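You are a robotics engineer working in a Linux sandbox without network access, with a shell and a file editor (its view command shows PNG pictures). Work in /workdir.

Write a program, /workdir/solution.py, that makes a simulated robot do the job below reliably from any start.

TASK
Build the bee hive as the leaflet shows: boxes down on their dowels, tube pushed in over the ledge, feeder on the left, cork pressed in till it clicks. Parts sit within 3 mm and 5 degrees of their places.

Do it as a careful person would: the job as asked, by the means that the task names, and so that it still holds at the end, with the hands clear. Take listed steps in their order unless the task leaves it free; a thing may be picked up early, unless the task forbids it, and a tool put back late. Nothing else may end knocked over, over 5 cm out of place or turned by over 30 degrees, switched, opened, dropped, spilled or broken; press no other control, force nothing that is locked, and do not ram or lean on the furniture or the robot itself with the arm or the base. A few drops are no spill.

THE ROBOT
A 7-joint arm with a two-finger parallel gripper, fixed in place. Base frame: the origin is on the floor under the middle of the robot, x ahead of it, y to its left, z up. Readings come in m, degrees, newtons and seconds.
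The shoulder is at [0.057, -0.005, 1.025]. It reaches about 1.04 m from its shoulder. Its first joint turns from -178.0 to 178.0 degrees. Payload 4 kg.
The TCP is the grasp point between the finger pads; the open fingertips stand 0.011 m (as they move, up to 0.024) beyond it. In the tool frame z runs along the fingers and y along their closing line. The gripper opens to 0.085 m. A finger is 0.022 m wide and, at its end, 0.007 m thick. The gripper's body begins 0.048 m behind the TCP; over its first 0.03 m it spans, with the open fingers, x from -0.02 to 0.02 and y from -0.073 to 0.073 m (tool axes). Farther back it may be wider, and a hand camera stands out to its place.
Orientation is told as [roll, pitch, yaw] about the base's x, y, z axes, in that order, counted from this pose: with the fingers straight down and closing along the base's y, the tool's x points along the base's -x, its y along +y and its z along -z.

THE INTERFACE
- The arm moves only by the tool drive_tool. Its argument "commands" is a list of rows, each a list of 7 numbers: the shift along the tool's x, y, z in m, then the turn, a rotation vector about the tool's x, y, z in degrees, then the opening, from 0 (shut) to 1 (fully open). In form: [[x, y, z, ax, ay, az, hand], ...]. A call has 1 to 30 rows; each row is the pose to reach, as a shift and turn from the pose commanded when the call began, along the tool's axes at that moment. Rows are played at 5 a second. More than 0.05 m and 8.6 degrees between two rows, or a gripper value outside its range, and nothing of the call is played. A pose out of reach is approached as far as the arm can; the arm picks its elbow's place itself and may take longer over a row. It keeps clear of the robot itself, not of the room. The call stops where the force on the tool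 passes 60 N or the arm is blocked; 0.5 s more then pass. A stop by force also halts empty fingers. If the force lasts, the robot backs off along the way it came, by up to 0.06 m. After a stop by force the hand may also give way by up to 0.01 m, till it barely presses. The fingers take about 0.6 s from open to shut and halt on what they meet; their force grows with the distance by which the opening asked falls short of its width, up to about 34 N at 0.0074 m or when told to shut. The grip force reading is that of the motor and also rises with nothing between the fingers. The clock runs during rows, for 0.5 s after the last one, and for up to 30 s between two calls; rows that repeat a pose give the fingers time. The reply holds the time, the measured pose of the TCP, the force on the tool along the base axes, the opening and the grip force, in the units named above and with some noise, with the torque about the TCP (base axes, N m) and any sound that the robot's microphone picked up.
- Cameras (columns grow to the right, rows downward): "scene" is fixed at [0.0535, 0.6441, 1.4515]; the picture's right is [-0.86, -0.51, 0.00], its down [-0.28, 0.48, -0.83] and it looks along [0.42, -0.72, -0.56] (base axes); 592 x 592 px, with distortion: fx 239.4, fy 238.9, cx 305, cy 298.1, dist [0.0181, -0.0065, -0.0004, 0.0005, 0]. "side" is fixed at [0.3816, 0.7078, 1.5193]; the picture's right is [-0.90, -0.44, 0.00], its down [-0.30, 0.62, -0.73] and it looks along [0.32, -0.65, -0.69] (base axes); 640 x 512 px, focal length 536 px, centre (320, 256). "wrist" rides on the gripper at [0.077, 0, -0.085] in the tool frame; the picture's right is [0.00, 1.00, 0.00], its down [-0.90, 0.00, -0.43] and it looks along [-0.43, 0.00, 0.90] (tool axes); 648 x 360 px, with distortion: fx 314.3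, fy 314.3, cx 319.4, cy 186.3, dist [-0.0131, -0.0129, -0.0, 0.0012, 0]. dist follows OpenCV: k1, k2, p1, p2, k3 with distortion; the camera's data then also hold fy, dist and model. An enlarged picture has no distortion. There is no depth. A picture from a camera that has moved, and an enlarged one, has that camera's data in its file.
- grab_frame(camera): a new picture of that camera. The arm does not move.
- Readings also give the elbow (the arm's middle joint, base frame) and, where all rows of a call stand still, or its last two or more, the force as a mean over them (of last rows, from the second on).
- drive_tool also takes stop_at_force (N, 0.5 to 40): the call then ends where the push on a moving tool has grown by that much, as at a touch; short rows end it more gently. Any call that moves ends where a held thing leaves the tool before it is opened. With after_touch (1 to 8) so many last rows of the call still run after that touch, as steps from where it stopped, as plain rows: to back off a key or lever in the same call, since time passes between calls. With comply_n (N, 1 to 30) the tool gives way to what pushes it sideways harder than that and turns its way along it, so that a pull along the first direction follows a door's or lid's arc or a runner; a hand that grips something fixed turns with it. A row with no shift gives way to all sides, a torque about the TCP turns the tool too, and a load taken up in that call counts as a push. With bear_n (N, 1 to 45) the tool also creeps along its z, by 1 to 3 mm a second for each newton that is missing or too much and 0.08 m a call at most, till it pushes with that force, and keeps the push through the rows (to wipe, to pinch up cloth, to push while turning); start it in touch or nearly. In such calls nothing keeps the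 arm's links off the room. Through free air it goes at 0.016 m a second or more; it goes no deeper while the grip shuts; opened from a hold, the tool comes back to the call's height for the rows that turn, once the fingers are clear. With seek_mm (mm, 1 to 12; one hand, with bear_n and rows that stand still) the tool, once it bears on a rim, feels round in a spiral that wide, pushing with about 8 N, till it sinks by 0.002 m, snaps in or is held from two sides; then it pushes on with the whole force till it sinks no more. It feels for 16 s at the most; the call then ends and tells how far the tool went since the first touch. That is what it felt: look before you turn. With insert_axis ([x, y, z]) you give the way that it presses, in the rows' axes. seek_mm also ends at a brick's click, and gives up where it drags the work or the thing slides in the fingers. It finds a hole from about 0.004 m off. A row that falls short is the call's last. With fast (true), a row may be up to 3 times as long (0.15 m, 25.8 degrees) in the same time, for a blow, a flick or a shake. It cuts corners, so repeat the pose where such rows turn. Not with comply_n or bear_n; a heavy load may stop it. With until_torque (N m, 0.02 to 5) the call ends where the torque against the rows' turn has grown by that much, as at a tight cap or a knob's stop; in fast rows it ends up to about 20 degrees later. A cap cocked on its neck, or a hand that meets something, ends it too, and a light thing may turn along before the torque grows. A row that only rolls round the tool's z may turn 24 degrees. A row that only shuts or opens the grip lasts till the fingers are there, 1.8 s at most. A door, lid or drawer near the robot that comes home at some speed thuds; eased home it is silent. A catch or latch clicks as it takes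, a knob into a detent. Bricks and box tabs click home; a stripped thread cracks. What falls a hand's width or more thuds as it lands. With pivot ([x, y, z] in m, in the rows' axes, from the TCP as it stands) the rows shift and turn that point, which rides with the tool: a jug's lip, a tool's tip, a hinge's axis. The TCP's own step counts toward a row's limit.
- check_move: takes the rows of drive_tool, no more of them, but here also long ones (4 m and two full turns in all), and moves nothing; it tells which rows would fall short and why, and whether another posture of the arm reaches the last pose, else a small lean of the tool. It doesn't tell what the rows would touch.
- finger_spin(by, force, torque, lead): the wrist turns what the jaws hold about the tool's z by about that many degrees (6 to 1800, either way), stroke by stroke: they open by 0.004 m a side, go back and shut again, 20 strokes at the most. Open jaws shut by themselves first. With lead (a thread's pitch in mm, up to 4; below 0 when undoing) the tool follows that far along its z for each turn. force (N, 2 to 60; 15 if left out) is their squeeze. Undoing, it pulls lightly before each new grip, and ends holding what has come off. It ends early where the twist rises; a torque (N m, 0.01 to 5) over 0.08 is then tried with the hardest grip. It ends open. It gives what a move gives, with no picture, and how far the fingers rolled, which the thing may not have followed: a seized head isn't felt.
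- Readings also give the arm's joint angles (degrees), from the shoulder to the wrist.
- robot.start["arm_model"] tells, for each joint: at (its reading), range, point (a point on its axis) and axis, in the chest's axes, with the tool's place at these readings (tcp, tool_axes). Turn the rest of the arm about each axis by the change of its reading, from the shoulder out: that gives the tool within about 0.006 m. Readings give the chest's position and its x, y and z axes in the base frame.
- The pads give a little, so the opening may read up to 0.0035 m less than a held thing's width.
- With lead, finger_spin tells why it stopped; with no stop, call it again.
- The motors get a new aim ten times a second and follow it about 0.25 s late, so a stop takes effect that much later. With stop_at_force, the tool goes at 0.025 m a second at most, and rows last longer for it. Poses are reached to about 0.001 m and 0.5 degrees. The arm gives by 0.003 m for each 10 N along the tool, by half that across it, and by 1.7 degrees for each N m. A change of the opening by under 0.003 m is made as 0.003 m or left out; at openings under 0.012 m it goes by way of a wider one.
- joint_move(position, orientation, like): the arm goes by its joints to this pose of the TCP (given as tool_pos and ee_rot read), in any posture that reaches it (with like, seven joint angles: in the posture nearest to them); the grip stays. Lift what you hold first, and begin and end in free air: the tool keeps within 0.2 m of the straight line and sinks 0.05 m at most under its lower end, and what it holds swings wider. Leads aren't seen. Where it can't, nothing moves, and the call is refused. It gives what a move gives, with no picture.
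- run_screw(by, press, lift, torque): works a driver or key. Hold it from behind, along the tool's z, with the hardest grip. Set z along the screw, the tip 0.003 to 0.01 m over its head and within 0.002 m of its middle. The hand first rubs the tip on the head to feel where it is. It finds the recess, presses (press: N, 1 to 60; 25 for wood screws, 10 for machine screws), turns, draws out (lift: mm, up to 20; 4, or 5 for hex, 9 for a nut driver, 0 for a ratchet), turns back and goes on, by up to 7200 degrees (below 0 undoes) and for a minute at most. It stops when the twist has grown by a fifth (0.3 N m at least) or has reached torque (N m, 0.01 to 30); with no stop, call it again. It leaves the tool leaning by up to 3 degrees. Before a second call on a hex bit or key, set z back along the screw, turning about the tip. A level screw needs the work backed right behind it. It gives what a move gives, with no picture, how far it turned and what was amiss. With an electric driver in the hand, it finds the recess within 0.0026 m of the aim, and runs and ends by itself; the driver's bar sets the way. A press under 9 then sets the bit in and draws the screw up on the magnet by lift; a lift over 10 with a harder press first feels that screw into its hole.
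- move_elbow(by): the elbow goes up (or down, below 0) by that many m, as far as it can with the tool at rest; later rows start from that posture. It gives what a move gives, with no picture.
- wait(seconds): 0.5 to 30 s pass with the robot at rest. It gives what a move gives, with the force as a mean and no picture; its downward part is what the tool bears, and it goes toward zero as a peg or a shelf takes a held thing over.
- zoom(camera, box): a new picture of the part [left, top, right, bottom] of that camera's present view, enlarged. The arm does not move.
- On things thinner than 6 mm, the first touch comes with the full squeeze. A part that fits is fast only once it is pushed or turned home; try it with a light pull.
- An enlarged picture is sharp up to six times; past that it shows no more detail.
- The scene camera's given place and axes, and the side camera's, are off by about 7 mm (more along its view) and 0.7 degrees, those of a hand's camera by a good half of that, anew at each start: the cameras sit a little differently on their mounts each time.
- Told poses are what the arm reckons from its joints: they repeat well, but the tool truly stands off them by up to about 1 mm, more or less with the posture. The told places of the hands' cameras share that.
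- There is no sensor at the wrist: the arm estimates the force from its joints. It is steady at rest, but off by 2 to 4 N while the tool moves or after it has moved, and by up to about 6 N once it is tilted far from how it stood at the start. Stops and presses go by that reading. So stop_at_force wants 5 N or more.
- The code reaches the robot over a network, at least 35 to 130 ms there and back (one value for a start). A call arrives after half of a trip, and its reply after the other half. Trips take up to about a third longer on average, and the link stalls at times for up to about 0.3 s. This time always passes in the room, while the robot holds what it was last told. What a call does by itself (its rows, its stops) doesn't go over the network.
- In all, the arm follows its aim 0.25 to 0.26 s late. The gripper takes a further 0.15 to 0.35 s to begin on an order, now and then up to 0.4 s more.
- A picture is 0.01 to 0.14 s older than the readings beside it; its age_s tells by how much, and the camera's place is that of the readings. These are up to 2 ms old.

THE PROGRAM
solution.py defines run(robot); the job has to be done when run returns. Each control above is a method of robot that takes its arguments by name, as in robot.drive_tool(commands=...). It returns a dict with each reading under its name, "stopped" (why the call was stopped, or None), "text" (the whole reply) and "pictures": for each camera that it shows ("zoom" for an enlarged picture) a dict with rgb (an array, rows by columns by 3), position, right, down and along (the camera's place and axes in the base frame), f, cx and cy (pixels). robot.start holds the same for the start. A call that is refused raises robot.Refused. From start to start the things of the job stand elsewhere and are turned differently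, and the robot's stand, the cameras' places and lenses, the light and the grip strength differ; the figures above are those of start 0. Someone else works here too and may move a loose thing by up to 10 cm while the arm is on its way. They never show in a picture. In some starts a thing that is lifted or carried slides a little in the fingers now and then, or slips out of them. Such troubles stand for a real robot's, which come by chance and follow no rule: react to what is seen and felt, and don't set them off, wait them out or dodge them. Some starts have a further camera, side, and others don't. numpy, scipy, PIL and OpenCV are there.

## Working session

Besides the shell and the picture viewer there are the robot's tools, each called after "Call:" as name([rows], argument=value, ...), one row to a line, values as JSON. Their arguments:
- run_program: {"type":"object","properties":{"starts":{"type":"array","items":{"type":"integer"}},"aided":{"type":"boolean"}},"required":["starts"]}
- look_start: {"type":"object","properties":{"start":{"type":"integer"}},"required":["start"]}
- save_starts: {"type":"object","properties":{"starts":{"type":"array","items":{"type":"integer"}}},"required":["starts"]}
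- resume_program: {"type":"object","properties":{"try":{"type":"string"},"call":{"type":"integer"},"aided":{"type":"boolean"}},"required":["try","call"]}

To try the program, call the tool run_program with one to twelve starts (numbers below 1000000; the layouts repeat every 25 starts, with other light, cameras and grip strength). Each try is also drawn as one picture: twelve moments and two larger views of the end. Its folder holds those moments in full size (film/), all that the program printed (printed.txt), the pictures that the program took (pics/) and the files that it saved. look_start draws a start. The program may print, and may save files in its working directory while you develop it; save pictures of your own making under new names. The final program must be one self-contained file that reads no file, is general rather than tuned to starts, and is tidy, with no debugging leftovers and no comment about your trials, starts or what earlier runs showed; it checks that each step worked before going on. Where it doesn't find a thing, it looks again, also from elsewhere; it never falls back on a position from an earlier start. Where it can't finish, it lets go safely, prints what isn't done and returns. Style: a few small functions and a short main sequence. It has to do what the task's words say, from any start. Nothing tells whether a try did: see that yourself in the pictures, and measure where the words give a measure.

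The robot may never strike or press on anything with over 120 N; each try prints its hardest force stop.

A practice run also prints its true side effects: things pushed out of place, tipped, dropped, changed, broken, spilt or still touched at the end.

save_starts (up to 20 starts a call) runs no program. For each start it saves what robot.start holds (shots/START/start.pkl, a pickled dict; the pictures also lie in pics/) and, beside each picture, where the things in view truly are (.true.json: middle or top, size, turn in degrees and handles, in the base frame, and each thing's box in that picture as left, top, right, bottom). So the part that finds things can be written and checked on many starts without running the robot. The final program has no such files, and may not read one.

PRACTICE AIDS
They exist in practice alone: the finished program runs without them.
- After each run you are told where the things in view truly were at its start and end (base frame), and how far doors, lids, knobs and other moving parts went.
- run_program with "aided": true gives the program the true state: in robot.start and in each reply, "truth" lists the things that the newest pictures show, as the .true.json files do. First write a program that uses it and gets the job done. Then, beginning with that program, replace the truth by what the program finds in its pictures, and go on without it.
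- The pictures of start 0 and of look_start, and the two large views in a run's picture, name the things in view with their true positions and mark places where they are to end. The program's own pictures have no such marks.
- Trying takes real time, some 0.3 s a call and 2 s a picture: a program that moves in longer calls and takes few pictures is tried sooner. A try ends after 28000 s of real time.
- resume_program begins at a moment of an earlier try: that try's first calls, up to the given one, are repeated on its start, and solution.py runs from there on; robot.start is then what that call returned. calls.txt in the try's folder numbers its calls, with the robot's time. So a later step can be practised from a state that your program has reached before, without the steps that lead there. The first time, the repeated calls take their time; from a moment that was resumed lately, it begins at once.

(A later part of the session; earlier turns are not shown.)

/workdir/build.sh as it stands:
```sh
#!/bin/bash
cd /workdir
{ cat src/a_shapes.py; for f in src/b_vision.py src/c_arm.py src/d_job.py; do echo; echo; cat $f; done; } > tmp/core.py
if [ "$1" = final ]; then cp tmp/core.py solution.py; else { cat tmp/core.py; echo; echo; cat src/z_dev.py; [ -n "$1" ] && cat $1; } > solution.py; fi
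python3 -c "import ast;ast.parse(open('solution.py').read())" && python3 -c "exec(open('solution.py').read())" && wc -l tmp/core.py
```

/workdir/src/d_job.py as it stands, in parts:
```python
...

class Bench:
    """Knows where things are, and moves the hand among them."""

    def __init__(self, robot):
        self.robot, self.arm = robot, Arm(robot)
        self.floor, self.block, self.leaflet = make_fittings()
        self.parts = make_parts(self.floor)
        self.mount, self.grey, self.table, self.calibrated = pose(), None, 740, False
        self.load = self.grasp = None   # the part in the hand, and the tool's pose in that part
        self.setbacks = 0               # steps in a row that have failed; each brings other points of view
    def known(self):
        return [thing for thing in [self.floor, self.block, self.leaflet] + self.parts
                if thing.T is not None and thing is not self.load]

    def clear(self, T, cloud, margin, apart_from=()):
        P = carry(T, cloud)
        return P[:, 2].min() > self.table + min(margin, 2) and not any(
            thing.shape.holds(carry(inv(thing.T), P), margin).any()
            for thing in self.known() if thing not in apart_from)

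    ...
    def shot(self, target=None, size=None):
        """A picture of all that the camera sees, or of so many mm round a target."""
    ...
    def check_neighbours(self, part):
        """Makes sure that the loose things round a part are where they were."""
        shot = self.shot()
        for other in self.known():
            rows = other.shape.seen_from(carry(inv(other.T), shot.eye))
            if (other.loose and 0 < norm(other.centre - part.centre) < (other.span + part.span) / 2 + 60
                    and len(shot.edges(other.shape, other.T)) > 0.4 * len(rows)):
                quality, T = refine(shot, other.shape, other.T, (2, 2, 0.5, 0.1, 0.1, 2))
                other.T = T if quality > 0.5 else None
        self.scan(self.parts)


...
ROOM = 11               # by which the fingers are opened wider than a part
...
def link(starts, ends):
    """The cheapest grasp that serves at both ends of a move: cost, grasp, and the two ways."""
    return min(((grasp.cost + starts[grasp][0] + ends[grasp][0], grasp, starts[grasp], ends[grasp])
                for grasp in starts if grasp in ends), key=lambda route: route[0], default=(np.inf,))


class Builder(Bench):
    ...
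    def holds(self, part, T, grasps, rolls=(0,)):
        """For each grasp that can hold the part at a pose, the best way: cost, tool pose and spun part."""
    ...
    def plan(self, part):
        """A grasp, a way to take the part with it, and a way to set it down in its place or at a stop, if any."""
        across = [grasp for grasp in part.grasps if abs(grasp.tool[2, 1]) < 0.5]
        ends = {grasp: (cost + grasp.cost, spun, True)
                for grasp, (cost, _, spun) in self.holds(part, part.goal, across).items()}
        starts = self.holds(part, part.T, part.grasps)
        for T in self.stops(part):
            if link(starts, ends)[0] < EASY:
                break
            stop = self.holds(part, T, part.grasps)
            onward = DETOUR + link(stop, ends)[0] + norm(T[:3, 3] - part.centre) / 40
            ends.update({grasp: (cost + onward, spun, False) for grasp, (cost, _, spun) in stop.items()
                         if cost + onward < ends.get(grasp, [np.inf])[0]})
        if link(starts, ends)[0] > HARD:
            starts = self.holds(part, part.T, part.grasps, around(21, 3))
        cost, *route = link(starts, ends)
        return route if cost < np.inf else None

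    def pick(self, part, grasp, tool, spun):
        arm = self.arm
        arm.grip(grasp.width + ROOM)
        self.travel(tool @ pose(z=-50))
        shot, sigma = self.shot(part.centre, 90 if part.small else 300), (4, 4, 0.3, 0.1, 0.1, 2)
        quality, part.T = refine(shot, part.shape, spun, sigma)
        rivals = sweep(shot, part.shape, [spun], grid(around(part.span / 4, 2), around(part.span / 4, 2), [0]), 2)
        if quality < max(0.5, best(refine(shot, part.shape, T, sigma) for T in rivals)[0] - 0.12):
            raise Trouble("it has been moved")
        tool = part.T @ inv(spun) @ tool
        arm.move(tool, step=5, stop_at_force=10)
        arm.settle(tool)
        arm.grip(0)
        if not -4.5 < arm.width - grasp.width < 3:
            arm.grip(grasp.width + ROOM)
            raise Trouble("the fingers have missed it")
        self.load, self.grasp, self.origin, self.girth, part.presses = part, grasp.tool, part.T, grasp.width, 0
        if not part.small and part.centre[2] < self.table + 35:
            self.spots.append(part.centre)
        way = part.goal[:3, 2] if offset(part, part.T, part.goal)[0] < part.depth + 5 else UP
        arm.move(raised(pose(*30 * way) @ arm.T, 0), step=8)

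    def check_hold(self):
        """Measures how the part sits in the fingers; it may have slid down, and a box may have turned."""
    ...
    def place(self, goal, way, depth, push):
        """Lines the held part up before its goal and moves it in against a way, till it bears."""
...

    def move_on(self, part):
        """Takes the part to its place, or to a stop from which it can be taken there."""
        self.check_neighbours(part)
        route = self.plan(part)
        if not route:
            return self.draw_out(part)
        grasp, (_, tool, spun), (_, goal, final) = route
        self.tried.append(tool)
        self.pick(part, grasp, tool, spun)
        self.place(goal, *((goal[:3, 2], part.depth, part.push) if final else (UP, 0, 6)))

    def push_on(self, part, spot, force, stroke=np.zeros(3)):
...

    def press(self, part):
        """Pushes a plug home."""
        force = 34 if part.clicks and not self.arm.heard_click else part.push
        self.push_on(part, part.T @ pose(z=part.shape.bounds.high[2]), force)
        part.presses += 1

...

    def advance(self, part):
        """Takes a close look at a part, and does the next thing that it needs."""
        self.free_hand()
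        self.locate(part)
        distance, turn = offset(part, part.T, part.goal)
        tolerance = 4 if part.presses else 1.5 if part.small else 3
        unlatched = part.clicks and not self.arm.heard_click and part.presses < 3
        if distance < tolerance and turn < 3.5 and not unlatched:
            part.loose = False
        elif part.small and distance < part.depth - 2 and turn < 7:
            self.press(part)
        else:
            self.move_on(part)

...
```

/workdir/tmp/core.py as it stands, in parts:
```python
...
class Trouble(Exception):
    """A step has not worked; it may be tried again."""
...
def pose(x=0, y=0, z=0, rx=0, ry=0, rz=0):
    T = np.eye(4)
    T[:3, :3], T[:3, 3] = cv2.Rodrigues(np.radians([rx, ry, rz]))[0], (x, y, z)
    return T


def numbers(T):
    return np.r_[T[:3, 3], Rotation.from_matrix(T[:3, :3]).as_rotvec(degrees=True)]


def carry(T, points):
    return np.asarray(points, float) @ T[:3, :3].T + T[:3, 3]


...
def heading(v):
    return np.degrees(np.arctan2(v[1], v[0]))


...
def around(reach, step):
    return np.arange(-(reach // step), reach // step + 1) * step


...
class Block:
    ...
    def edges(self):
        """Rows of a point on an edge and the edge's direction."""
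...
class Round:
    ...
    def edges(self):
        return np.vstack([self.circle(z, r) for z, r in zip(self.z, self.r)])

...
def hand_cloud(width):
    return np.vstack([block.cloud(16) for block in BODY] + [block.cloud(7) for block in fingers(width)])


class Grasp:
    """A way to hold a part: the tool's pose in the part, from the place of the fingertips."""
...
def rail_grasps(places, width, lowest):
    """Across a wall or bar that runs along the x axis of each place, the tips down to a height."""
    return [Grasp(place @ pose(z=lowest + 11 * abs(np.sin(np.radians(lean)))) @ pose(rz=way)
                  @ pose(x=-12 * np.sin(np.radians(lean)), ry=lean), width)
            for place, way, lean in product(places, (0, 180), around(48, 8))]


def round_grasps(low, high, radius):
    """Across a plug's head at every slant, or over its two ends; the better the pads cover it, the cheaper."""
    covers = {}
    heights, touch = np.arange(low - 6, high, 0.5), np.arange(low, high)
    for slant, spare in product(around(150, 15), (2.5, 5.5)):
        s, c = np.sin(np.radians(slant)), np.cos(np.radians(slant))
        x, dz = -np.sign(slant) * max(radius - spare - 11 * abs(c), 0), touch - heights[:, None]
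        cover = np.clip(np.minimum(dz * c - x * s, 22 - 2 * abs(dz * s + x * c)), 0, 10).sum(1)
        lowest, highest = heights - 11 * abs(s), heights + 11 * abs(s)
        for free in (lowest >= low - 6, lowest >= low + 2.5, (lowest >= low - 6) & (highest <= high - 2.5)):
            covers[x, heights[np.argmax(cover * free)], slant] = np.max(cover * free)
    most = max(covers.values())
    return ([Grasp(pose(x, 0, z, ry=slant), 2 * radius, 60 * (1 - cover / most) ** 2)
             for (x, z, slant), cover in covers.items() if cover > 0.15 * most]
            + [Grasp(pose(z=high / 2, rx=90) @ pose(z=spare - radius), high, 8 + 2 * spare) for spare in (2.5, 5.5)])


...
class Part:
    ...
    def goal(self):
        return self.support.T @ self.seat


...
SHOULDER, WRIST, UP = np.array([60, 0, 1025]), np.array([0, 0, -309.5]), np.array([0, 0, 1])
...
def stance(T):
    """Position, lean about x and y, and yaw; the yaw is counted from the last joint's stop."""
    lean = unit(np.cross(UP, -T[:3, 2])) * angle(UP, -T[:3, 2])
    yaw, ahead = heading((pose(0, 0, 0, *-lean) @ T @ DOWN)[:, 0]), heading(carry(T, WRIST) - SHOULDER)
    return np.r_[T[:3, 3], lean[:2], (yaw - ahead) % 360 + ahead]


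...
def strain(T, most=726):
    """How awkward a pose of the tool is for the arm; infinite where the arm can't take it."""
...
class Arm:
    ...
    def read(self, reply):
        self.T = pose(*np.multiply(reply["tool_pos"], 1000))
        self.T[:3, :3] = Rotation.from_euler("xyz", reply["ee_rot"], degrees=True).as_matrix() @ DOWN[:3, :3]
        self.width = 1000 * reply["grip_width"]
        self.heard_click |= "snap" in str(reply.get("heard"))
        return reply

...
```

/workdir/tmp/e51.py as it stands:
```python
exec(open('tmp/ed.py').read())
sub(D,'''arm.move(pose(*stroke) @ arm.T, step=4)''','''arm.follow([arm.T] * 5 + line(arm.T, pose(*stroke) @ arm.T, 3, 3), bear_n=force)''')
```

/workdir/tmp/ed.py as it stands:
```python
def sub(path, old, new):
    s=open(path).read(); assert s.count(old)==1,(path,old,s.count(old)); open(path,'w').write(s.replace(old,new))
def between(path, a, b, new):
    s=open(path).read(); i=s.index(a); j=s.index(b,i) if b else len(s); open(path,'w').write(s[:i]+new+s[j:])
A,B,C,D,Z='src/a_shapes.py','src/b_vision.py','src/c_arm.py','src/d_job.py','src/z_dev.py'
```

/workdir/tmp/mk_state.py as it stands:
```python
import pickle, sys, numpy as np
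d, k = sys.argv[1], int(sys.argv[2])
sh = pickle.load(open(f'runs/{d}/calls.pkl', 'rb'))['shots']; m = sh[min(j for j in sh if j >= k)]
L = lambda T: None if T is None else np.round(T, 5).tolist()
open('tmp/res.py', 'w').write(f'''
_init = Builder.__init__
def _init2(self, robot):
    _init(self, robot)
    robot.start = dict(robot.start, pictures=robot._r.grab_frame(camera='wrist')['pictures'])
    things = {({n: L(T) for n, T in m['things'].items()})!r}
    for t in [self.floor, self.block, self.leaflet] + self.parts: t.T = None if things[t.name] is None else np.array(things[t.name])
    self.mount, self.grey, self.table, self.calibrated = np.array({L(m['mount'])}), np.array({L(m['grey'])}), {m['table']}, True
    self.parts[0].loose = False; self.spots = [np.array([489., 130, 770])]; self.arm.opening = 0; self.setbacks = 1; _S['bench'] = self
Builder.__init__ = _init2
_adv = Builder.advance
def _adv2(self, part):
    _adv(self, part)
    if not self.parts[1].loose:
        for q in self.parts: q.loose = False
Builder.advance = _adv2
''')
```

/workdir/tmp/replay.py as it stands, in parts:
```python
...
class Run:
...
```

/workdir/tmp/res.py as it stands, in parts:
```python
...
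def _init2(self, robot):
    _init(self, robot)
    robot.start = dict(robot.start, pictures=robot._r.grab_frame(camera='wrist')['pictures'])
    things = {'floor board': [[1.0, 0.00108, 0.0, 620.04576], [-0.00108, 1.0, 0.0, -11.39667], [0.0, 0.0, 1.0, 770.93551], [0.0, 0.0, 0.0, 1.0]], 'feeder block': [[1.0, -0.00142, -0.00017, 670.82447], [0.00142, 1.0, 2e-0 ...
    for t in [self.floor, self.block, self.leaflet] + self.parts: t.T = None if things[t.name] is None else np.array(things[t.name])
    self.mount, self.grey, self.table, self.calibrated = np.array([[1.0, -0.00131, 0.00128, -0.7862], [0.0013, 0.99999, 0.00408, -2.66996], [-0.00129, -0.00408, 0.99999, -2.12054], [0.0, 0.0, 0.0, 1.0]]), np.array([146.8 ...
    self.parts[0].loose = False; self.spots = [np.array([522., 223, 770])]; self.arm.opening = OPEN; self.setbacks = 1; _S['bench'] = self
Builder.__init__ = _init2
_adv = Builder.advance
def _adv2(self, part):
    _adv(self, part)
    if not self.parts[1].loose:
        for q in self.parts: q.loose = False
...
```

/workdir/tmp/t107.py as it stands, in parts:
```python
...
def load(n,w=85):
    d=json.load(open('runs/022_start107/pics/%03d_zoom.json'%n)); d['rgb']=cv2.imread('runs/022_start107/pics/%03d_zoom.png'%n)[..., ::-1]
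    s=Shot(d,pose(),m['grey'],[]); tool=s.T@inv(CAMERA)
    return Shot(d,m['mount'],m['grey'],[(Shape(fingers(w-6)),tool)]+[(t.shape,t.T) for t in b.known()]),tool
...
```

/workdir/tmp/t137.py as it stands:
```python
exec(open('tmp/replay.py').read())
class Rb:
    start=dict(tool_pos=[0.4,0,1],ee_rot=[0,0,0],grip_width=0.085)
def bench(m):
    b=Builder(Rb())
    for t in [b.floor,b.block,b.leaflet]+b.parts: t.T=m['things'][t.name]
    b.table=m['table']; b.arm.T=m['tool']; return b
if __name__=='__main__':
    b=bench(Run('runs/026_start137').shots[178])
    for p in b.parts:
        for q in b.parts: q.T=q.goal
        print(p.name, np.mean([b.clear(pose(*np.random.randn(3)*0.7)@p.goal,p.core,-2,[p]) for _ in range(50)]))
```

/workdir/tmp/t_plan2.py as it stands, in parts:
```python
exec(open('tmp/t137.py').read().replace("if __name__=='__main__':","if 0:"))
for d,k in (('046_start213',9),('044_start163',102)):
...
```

View /workdir/tmp/a.png

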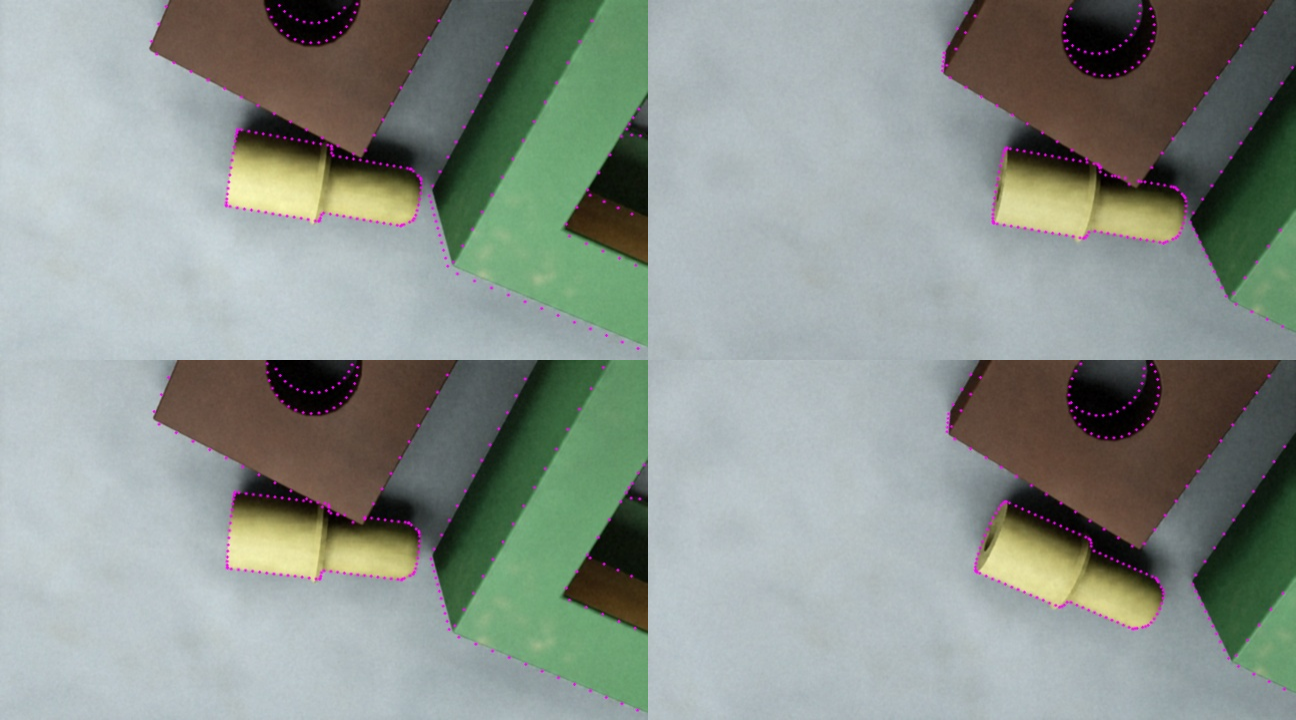

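```bash
cd /workdir && cat > tmp/e52.py <<'E'
exec(open('tmp/ed.py').read())
old=open('tmp/src_v5a/d_job.py').read()
press=old[old.index('    def press(self, part):'):old.index('    def advance(self, part):')]
between(D,'''    def move_on(self, part):''','''    def advance(self, part):''','''    def move_on(self, part):
        """Takes the part to its place or to a stop on the way there; if it is hemmed in, a neighbour goes first."""
        self.check_neighbours(part)
        route = self.plan(part)
        part, route = (part, route) if route else self.make_room(part)
        grasp, (_, tool, spun), (_, goal, final) = route
        self.tried.append(tool)
        self.pick(part, grasp, tool, spun)
        self.place(goal, *((goal[:3, 2], part.depth, part.push) if final else (UP, 0, 6)))

'''+press)
sub(D,'''    def pick(self, part, grasp, tool, spun):
''','''    def make_room(self, part):
        """A loose part that keeps the fingers from the given one, and a route on which to shift it aside."""
        for turn, other in product((0, 45, -45, 90, -90), self.parts):
            if other.loose and beside(part, other):
                shift = carry(pose(rz=heading(other.centre - part.centre) + turn), [35, 0, 0])
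                home, aside = other.T, pose(*shift) @ other.T
                other.T = aside
                helps = (self.clear(pose(z=3) @ aside, other.shape.points, 5, [other])
                         and self.holds(part, part.T, part.grasps))
                other.T = home
                ways = self.holds(other, aside, other.grasps) if helps else {}
                ends = {grasp: (cost, spun, False) for grasp, (cost, _, spun) in ways.items()}
                cost, *route = link(self.holds(other, home, ends), ends)
                if route:
                    return other, route
        raise Trouble("there is no way to take it")

    def pick(self, part, grasp, tool, spun):
''')
sub(D,'''        cost, *route = link(starts, ends)
        return route if cost < np.inf else None
''','''        return link(starts, ends)[1:]
''')
sub(D,'''                cost, *route = link(self.holds(other, home, ends), ends)
''','''                route = link(self.holds(other, home, ends), ends)[1:]
''')
sub(D,'''            if (other.loose and 0 < norm(other.centre - part.centre) < (other.span + part.span) / 2 + 60
                    and len(shot.edges(other.shape, other.T)) > 0.4 * len(rows)):
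''','''            if other.loose and beside(part, other) and len(shot.edges(other.shape, other.T)) > 0.4 * len(rows):
''')
sub(D,'''class Bench:
''','''def beside(part, other):
    return 0 < norm(other.centre - part.centre) < (other.span + part.span) / 2 + 60


class Bench:
''')
E
python3 tmp/e52.py && sed -i '/draw_out/d' tmp/res.py && echo "_wrap(Builder, 'make_room', lambda s, r, p: '%s to %s' % (r[0].name, numbers(r[1][2][1])))" >> tmp/res.py && ./build.sh tmp/res.py && grep -n "def link" -A5 src/d_job.py
```

```text
1136 tmp/core.py
250:def link(starts, ends):
251-    """The cheapest grasp that serves at both ends of a move: cost, grasp, and the two ways."""
252-    return min(((grasp.cost + starts[grasp][0] + ends[grasp][0], grasp, starts[grasp], ends[grasp])
253-                for grasp in starts if grasp in ends), key=lambda route: route[0], default=(np.inf,))
254-
255-
```

Call:
resume_program(try="049_start177", call=84, aided=true)

```text
start 177: the program ran to its end; ended at 425 s after 32 calls; force stops 0; side effects: none; picture: runs/052_start177/film.png
truly, at the start (base frame, m): blue nest box middle [0.522, 0.223, 0.77], turned -92.0 degrees; green brood box middle [0.709, 0.208, 0.77], turned -86.0 degrees; yellow honey box middle [0.534, -0.199, 0.763], turned -83.0 degrees; yellow honey box middle [0.804, -0.171, 0.763], turned -140.0 degrees; red hive lid middle [0.604, -0.384, 0.759], turned -178.0 degrees; syrup feeder middle [0.784, 0.342, 0.77], turned 57.0 degrees; bamboo entrance tube middle [0.564, 0.343, 0.75], turned -105.0 degrees; cork middle [0.646, 0.445, 0.755], turned -118.0 degrees
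truly, at the end (base frame, m): blue nest box middle [0.62, -0.01, 0.8], turned -90.0 degrees; green brood box middle [0.709, 0.208, 0.77], turned -86.0 degrees; yellow honey box middle [0.534, -0.199, 0.763], turned -83.0 degrees; yellow honey box middle [0.804, -0.171, 0.763], turned -140.0 degrees; red hive lid middle [0.604, -0.384, 0.759], turned -178.0 degrees; syrup feeder middle [0.784, 0.342, 0.77], turned 57.0 degrees; bamboo entrance tube middle [0.626, 0.303, 0.751], turned -163.0 degrees; cork middle [0.646, 0.445, 0.755], turned -118.0 degrees
entrance tube: there is no way to take it
entrance tube: there is no way to take it
entrance tube: there is no way to take it
entrance tube: there is no way to take it
entrance tube: there is no way to take it
entrance tube: there is no way to take it
entrance tube: there is no way to take it
Not done: entrance tube, brood box, lower honey box, upper honey box, lid, cork, feeder, the cork's click
built 1 calls 31 time 425.2 cpu 189
```

```bash
cd /workdir && cat > tmp/t177b.py <<'E'
exec(open('tmp/t137.py').read().replace("if __name__=='__main__':","if 0:"))
r=Run('runs/049_start177'); m=r.shots[88]; b=bench(m); p=b.parts[1]; b.parts[0].loose=False; b.spots=[np.array([522.,223,770])]
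print('tube',p.centre,p.T[:3,2]); 
for t in b.known(): print(t.name,numbers(t.T).round(0),beside(p,t))
g=b.parts[2]; home=g.T
for turn in (0,45,-45,90,-90):
    g.T=home
    shift = carry(pose(rz=heading(g.centre - p.centre) + turn), [35, 0, 0]); g.T=pose(*shift)@home
    t=time.time(); print(turn,shift.round(),b.clear(pose(z=3)@g.T,g.shape.points,5,[g]),[t.name for t in b.known() if t is not g and t.shape.holds(carry(inv(t.T)@pose(z=3)@g.T,g.shape.points),5).any()],len(b.holds(p,p.T,p.grasps)),len(b.holds(p,p.T,p.grasps,around(21,3))),time.time()-t)
g.T=None; print('no green',len(b.holds(p,p.T,p.grasps)),len(b.holds(p,p.T,p.grasps,around(21,3))))
g.T=home; T=b.block.T; b.block.T=None; print('no block',len(b.holds(p,p.T,p.grasps)))
E
python3 tmp/t177b.py
```

```text
tube [626.49 301.78 751.67] [-0.3   0.95 -0.  ]
floor board [620. -11. 771.   0.   0.  -0.] False
feeder block [671. 329. 741.  -0.  -0.  -0.] True
leaflet [856. 221. 741.  46. -49. -84.] True
nest box [620. -12. 771.  -0.  -0.  -0.] False
entrance tube [634. 277. 752. -82.  60.  82.] False
brood box [710. 206. 741.  -0.  -0.   4.] True
lower honey box [ 803. -173.  740.   -0.    0.  130.] False
upper honey box [ 532. -200.  741.   -0.    0.   97.] False
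lid [ 603. -386.  741.   -0.    0.  -88.] False
cork [643. 429. 753. -64.  73.  64.] False
feeder [783. 339. 741.  -0.  -0.   3.] False
0 [ 23. -26.   0.] True [] 0 1 5.314336776733398
45 [35. -2.  0.] True [] 0 1 5.184876918792725
-45 [ -2. -35.   0.] True [] 0 1 5.1866068840026855
90 [26. 23.  0.] False ['feeder block'] 0 1 5.426276922225952
-90 [-26. -23.   0.] True [] 0 1 5.4459755420684814
no green 0 1
no block 30
```

```bash
cd /workdir && cat > tmp/t177c.py <<'E'
exec(open('tmp/t137.py').read().replace("if __name__=='__main__':","if 0:"))
r=Run('runs/049_start177'); m=r.shots[88]; b=bench(m); p=b.parts[1]; b.parts[0].loose=False; b.spots=[np.array([522.,223,770])]
g=b.parts[2]; home=g.T; g.T=pose(23,-26)@home
for gr in p.grasps[-2:]:
    cloud=hand_cloud(gr.width+ROOM)
    for a in p.spins:
        spun=p.T@pose(rz=a); tool=spun@gr.tool
        if tool[2,2]>-0.48: continue
        P=carry(tool,cloud)
        print(a,stance(tool).round(),'%.1f'%strain(tool),'tab %.1f'%(P[:,2].min()-b.table),[t.name for t in b.known() if t is not p and t.shape.holds(carry(inv(t.T),P),3).any()])
t=time.time(); R=b.plan(p); print(R and (R[0].width,R[1][0],R[2][0],R[2][2]),time.time()-t)
g.T=home
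k=b.block; k.spins=(0,); k.grasps=rail_grasps([pose(rz=a)@pose(x=x) for a in (0,90) for x in (-15,0,15)],60,6)
t=time.time(); print(len(b.holds(k,k.T,k.grasps)),time.time()-t)
E
python3 tmp/t177c.py
```

```text
210 [617. 299. 758.  18. -57. 377.] inf tab -38.9 []
225 [618. 299. 760.  13. -43. 377.] inf tab -7.7 []
240 [621. 300. 762.   9. -29. 377.] inf tab 0.5 []
255 [624. 301. 763.   4. -14. 377.] inf tab 2.6 []
270 [626. 302. 764.  -0.  -0. 377.] inf tab 5.2 ['brood box']
285 [629. 303. 763.  -4.  14. 377.] inf tab 2.6 ['brood box']
300 [632. 304. 762.  -9.  29. 377.] inf tab 0.5 ['brood box']
315 [635. 304. 760. -13.  43. 377.] inf tab -0.9 ['feeder block', 'brood box']
330 [636. 305. 758. -18.  57. 377.] inf tab -1.5 ['feeder block', 'brood box', 'feeder']
210 [614. 298. 759.  18. -57. 377.] inf tab -37.4 []
225 [616. 299. 762.  13. -43. 377.] inf tab -5.5 []
240 [619. 300. 765.   9. -29. 377.] inf tab 3.1 []
255 [623. 301. 766.   4. -14. 377.] inf tab 5.5 []
270 [626. 302. 767.  -0.  -0. 377.] inf tab 8.2 ['brood box']
285 [630. 303. 766.  -4.  14. 377.] inf tab 5.5 ['brood box']
300 [634. 304. 765.  -9.  29. 377.] inf tab 3.1 ['brood box']
315 [637. 305. 762. -13.  43. 377.] inf tab 1.2 ['feeder block', 'brood box']
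330 [639. 306. 759. -18.  57. 377.] inf tab -0.0 ['feeder block', 'brood box', 'feeder']
(52, np.float64(83.80737503711808), np.float64(42.00656988029186), False) 18.480530738830566
5 0.45319437980651855
```

```bash
cd /workdir && cat > tmp/e53.py <<'E'
exec(open('tmp/ed.py').read())
sub(A,'''            + [Grasp(pose(z=high / 2, rx=90) @ pose(z=spare - radius), high, 8 + 2 * spare) for spare in (2.5, 5.5)])
''','''            + [Grasp(pose(z=high / 2, rx=side) @ pose(z=spare - radius), high, 8 + 2 * spare)
               for side, spare in product((90, -90), (2.5, 5.5))])
''')
sub(D,"[35, 0, 0])","[45, 0, 0])")
E
python3 tmp/e53.py && ./build.sh tmp/res.py && sed -i 's/\[35, 0, 0\]/[45, 0, 0]/' tmp/t177b.py && python3 tmp/t177b.py | tail -7
```

```text
1137 tmp/core.py
0 [ 29. -34.   0.] True [] 2 3 5.552619218826294
45 [45. -3.  0.] True [] 2 3 5.286023855209351
-45 [ -3. -45.   0.] True [] 2 3 4.95300555229187
90 [34. 29.  0.] False ['feeder block'] 2 3 5.2781126499176025
-90 [-34. -29.   0.] True [] 0 3 5.117844104766846
no green 2 3
no block 30
```

Call:
resume_program(try="049_start177", call=84, aided=true)

```text
start 177: the program ran to its end; ended at 379 s after 80 calls; force stops 0; side effects: none; picture: runs/053_start177/film.png
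truly, at the start (base frame, m): blue nest box middle [0.522, 0.223, 0.77], turned -92.0 degrees; green brood box middle [0.709, 0.208, 0.77], turned -86.0 degrees; yellow honey box middle [0.534, -0.199, 0.763], turned -83.0 degrees; yellow honey box middle [0.804, -0.171, 0.763], turned -140.0 degrees; red hive lid middle [0.604, -0.384, 0.759], turned -178.0 degrees; syrup feeder middle [0.784, 0.342, 0.77], turned 57.0 degrees; bamboo entrance tube middle [0.564, 0.343, 0.75], turned -105.0 degrees; cork middle [0.646, 0.445, 0.755], turned -118.0 degrees
truly, at the end (base frame, m): blue nest box middle [0.621, -0.01, 0.8], turned -90.0 degrees; green brood box middle [0.739, 0.173, 0.77], turned -86.0 degrees; yellow honey box middle [0.534, -0.199, 0.763], turned -83.0 degrees; yellow honey box middle [0.804, -0.171, 0.763], turned -140.0 degrees; red hive lid middle [0.604, -0.384, 0.759], turned -178.0 degrees; syrup feeder middle [0.784, 0.342, 0.77], turned 57.0 degrees; bamboo entrance tube middle [0.55, -0.011, 0.795], turned -87.0 degrees; cork middle [0.646, 0.445, 0.755], turned -118.0 degrees
Not done: the cork's click
built 8 calls 79 time 379.4 cpu 59
```

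```bash
cd /workdir && python3 tmp/mk_state.py 049_start175 132 && python3 - <<'E'
import pickle,numpy as np
sh=pickle.load(open('/workdir/runs/049_start175/calls.pkl','rb'))['shots']
g=sh[132]['grasp']; o=sh[123]['things']['entrance tube']
s=open('/workdir/tmp/res.py').read()
s=s.replace("self.setbacks = 1;","self.setbacks = 0; self.load = self.parts[1]; self.grasp = np.array(%s); self.origin = np.array(%s); self.girth = 21;"%(g.tolist(),o.tolist())).replace("np.array([489., 130, 770])","np.array([596., 200, 770])")
s=s.replace("def _adv2(self, part):\n","_first = [1]\ndef _adv2(self, part):\n    if _first: _first.pop(); self.check_hold()\n")
open('/workdir/tmp/res.py','w').write(s)
E
./build.sh tmp/res.py
```

```text
1137 tmp/core.py
```

Call:
resume_program(try="049_start175", call=131, aided=true)

```text
start 175: the program ran to its end; ended at 442 s after 45 calls; force stops 0; side effects: none; picture: runs/054_start175/film.png
truly, at the start (base frame, m): blue nest box middle [0.596, 0.2, 0.77], turned 6.0 degrees; green brood box middle [0.793, 0.2, 0.77], turned 106.0 degrees; yellow honey box middle [0.616, -0.23, 0.763], turned 23.0 degrees; yellow honey box middle [0.908, -0.071, 0.763], turned -13.0 degrees; red hive lid middle [0.601, -0.442, 0.759], turned -73.0 degrees; syrup feeder middle [0.754, 0.426, 0.77], turned -166.0 degrees; bamboo entrance tube middle [0.535, 0.337, 0.75], turned -60.0 degrees; cork middle [0.617, 0.361, 0.755], turned -57.0 degrees
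truly, at the end (base frame, m): blue nest box middle [0.671, -0.01, 0.8], turned -90.0 degrees; green brood box middle [0.793, 0.2, 0.77], turned 106.0 degrees; yellow honey box middle [0.616, -0.23, 0.763], turned 23.0 degrees; yellow honey box middle [0.908, -0.071, 0.763], turned -13.0 degrees; red hive lid middle [0.601, -0.442, 0.759], turned -73.0 degrees; syrup feeder middle [0.754, 0.426, 0.77], turned -166.0 degrees; bamboo entrance tube middle [0.6, -0.009, 0.795], turned -95.0 degrees; cork middle [0.617, 0.361, 0.755], turned -57.0 degrees
entrance tube: it has slid out to the fingertips
Not done: the cork's click
built 8 calls 44 time 441.9 cpu 24
```

```bash
cd /workdir && ./build.sh final && cp solution.py tmp/final_v5.py && diff tmp/final_v4.py tmp/final_v5.py; awk 'length>120' solution.py | wc -l; python3 -m pyflakes solution.py 2>&1 | head
```

```text
1137 tmp/core.py
9c9
< from itertools import product, takewhile
---
> from itertools import count, product, takewhile
219c219,220
<             + [Grasp(pose(z=high / 2, rx=90) @ pose(z=spare - radius), high, 8 + 2 * spare) for spare in (2.5, 5.5)])
---
>             + [Grasp(pose(z=high / 2, rx=side) @ pose(z=spare - radius), high, 8 + 2 * spare)
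>                for side, spare in product((90, -90), (2.5, 5.5))])
423a425,430
> def agreement(shot, shape, T):
>     """The share of a shape's edges that lie on edges of the picture."""
>     *_, weight, gap = match(shot, shape, T, 0.7)
>     return np.mean((weight > 0.25) & (abs(gap) < max(1.1, 0.3 * shot.scale(T[:3, 3]))))
> 
> 
425c432
<     """Improves a pose; sigma is counted in the frame. Gives the share of edges that agree, and the pose."""
---
>     """Improves a pose; sigma is counted in the frame. Gives the agreement and the pose."""
431c438
<         *_, weight, gap = match(shot, shape, T, 0.7)
---
>         return agreement(shot, shape, T), T
434d440
<     return np.mean((weight > 0.25) & (abs(gap) < max(1.1, 0.3 * shot.scale(T[:3, 3])))), T
620a627,631
>     def follow(self, poses, **options):
>         reply = self.play(poses, **options)
>         if reply["stopped"] or norm((poses[-1] - self.T)[:3, 3]) > 15:
>             raise Trouble(f"the arm stopped short ({reply['stopped'] or 'out of reach'})")
> 
624,626c635
<             reply = self.play(poses[:22], **options)
<             if reply["stopped"] or norm((poses[:22][-1] - self.T)[:3, 3]) > 15:
<                 raise Trouble(f"the arm stopped short ({reply['stopped'] or 'out of reach'})")
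---
>             self.follow(poses[:22], **options)
632,634c641
<         reply = self.play(line(self.T, T, 8, 3) + [T] * 2)
<         if reply["stopped"]:
<             raise Trouble(f"the arm stopped short ({reply['stopped']})")
---
>         self.follow(line(self.T, T, 8, 3) + [T] * 2)
649c656
< GOOD = 0.62                                 # share of a shape's edges that must agree with a picture
---
> GOOD, SURE = 0.62, 0.73                     # shares of a shape's edges that must agree with a picture
650a658
> LEANING = (pose(ry=60), pose(ry=120))       # ways in which a plug may lean on an edge after a mishap
663a672,675
> def beside(part, other):
>     return 0 < norm(other.centre - part.centre) < (other.span + part.span) / 2 + 60
> 
> 
688a701,703
>     def passable(self, T, cloud, margin):
>         return self.room(T, cloud, margin) and carry(T, cloud)[:, 2].min() > self.table + min(margin, 10)
> 
693,695d707
< 
<         def free(T, margin):
<             return self.room(T, cloud, margin) and carry(T, cloud)[:, 2].min() > self.table + min(margin, 10)
700,701c712,713
<             level = list(takewhile(lambda T: strain(T) < np.inf and free(T, 10), level))
<             start = next((T for T in level[:2:-1] if free(T, 40)), start)
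---
>             level = list(takewhile(lambda T: strain(T) < np.inf and self.passable(T, cloud, 10), level))
>             start = next((T for T in level[:2:-1] if self.passable(T, cloud, 40)), start)
706c718
<             if all(free(T, margin) for A, B, margin in zip(stops[1:], stops[2:], (berth, berth, 0))
---
>             if all(self.passable(T, cloud, margin) for A, B, margin in zip(stops[1:], stops[2:], (berth, berth, 0))
710a723,734
>     def lowered(self, stops, pivot):
>         """Close-set poses through the stops, brought down to a finger's breadth above what lies beneath the load."""
>         cloud = np.vstack([hand_cloud(round(self.arm.width)), carry(inv(self.grasp), self.load.shape.points)])
> 
>         def lowest(T):
>             lower = (pose(z=-drop) @ T for drop in count(2, 2))
>             return [T, *takewhile(lambda T: strain(T) < np.inf and self.passable(T, cloud, 10), lower)][-1]
>         way = [lowest(T) for A, B in zip(stops, stops[1:]) for T in line(A, B, 8, 4, pivot)]
>         way, rows = np.array([stops[0], *way, stops[-1]]), np.arange(len(way) + 2)
>         way[:, 2, 3] = np.max(way[:, 2, 3] - 12 * abs(rows - rows[:, None]), axis=1)
>         return way
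> 
712,716c736,745
<         """Takes the hand to a pose, more slowly with a part that could roll away."""
<         stops, pivot = self.route(goal)
<         for stop in stops:
<             if norm(numbers(inv(self.arm.T) @ stop)) > 4:
<                 self.arm.move(stop, 18 if self.load and self.load.shape.turned else 32, pivot=pivot)
---
>         """Takes the hand to a pose; a part that could roll off the table is carried slowly, and low if it may be."""
>         (stops, pivot), rolls = self.route(goal), self.load and self.load.shape.turned
>         if rolls and goal[2, 3] < self.table + 120:
>             way = self.lowered([self.arm.T] + stops, pivot)
>             for poses in np.array_split(way, len(way) // 30 + 1):
>                 self.arm.follow(poses)
>         else:
>             for stop in stops:
>                 if norm(numbers(inv(self.arm.T) @ stop)) > 4:
>                     self.arm.move(stop, 18 if rolls else 32, pivot=pivot)
767,768c796,800
<         if any(thing.T is None for thing in wanted):
<             raise Trouble("not found: " + ", ".join(thing.name for thing in wanted if thing.T is None))
---
>         missing = [thing.name for thing in wanted if thing.T is None]
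>         if missing:
>             for part in self.parts:     # it may lie where another loose part is wrongly thought to be
>                 part.T = None if part.loose else part.T
>             raise Trouble("not found: " + ", ".join(missing))
782c814,815
<                     if quality > (0.73 if thing.shape.turned else GOOD) and painted(shot, thing, T) > 0.15:
---
>                     alike = thing.shape.turned or thing is self.floor     # these share their outlines with others
>                     if quality > (SURE if alike else GOOD) and painted(shot, thing, T) > 0.15:
791c824
<         fits = []
---
>         fits, rests = [], part.rests + (LEANING if self.setbacks and part.shape.turned else ())
797c830
<                 fits.append(recognise(shot, part, spot, level, part.rests))
---
>                 fits.append(recognise(shot, part, spot, level, rests))
815a849,850
>         if np.median([agreement(shot, floor.shape, T) for shot, T in zip(shots, poses(v))]) < SURE:
>             raise Trouble("the views of the floor board don't agree")
854,855c889
<             if (other.loose and 0 < norm(other.centre - part.centre) < (other.span + part.span) / 2 + 60
<                     and len(shot.edges(other.shape, other.T)) > 0.4 * len(rows)):
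---
>             if other.loose and beside(part, other) and len(shot.edges(other.shape, other.T)) > 0.4 * len(rows):
911c945
<         """A grasp, the way to take the part with it, and the way to set it down: in its place or at a stop."""
---
>         """A grasp, a way to take the part with it, and a way to set it down in its place or at a stop, if any."""
925,928c959,976
<         cost, *route = link(starts, ends)
<         if cost == np.inf:
<             raise Trouble("there is no way to take it")
<         return route
---
>         return link(starts, ends)[1:]
> 
>     def make_room(self, part):
>         """A loose part that keeps the fingers from the given one, and a route on which to shift it aside."""
>         for turn, other in product((0, 45, -45, 90, -90), self.parts):
>             if other.loose and beside(part, other):
>                 shift = carry(pose(rz=heading(other.centre - part.centre) + turn), [45, 0, 0])
>                 home, aside = other.T, pose(*shift) @ other.T
>                 other.T = aside
>                 helps = (self.clear(pose(z=3) @ aside, other.shape.points, 5, [other])
>                          and self.holds(part, part.T, part.grasps))
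>                 other.T = home
>                 ways = self.holds(other, aside, other.grasps) if helps else {}
>                 ends = {grasp: (cost, spun, False) for grasp, (cost, _, spun) in ways.items()}
>                 route = link(self.holds(other, home, ends), ends)[1:]
>                 if route:
>                     return other, route
>         raise Trouble("there is no way to take it")
966c1014,1015
<         quality, T = best(fits)
---
>         quality, T = refine(shot, part.shape, part.T, LOOSE)
>         quality, T = best(fits + [(quality - 0.25, T)])
968a1018
>         slide = offset(part, part.T, T)[0]
969a1020,1021
>         if part.small and slide > 7:
>             raise Trouble("it has slid out to the fingertips")
1018c1070
<         """Takes the part to its place, or to a stop from which it can be taken there."""
---
>         """Takes the part to its place or to a stop on the way there; if it is hemmed in, a neighbour goes first."""
1020c1072,1074
<         grasp, (_, tool, spun), (_, goal, final) = self.plan(part)
---
>         route = self.plan(part)
>         part, route = (part, route) if route else self.make_room(part)
>         grasp, (_, tool, spun), (_, goal, final) = route
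0
python3.13: No module named pyflakes
```

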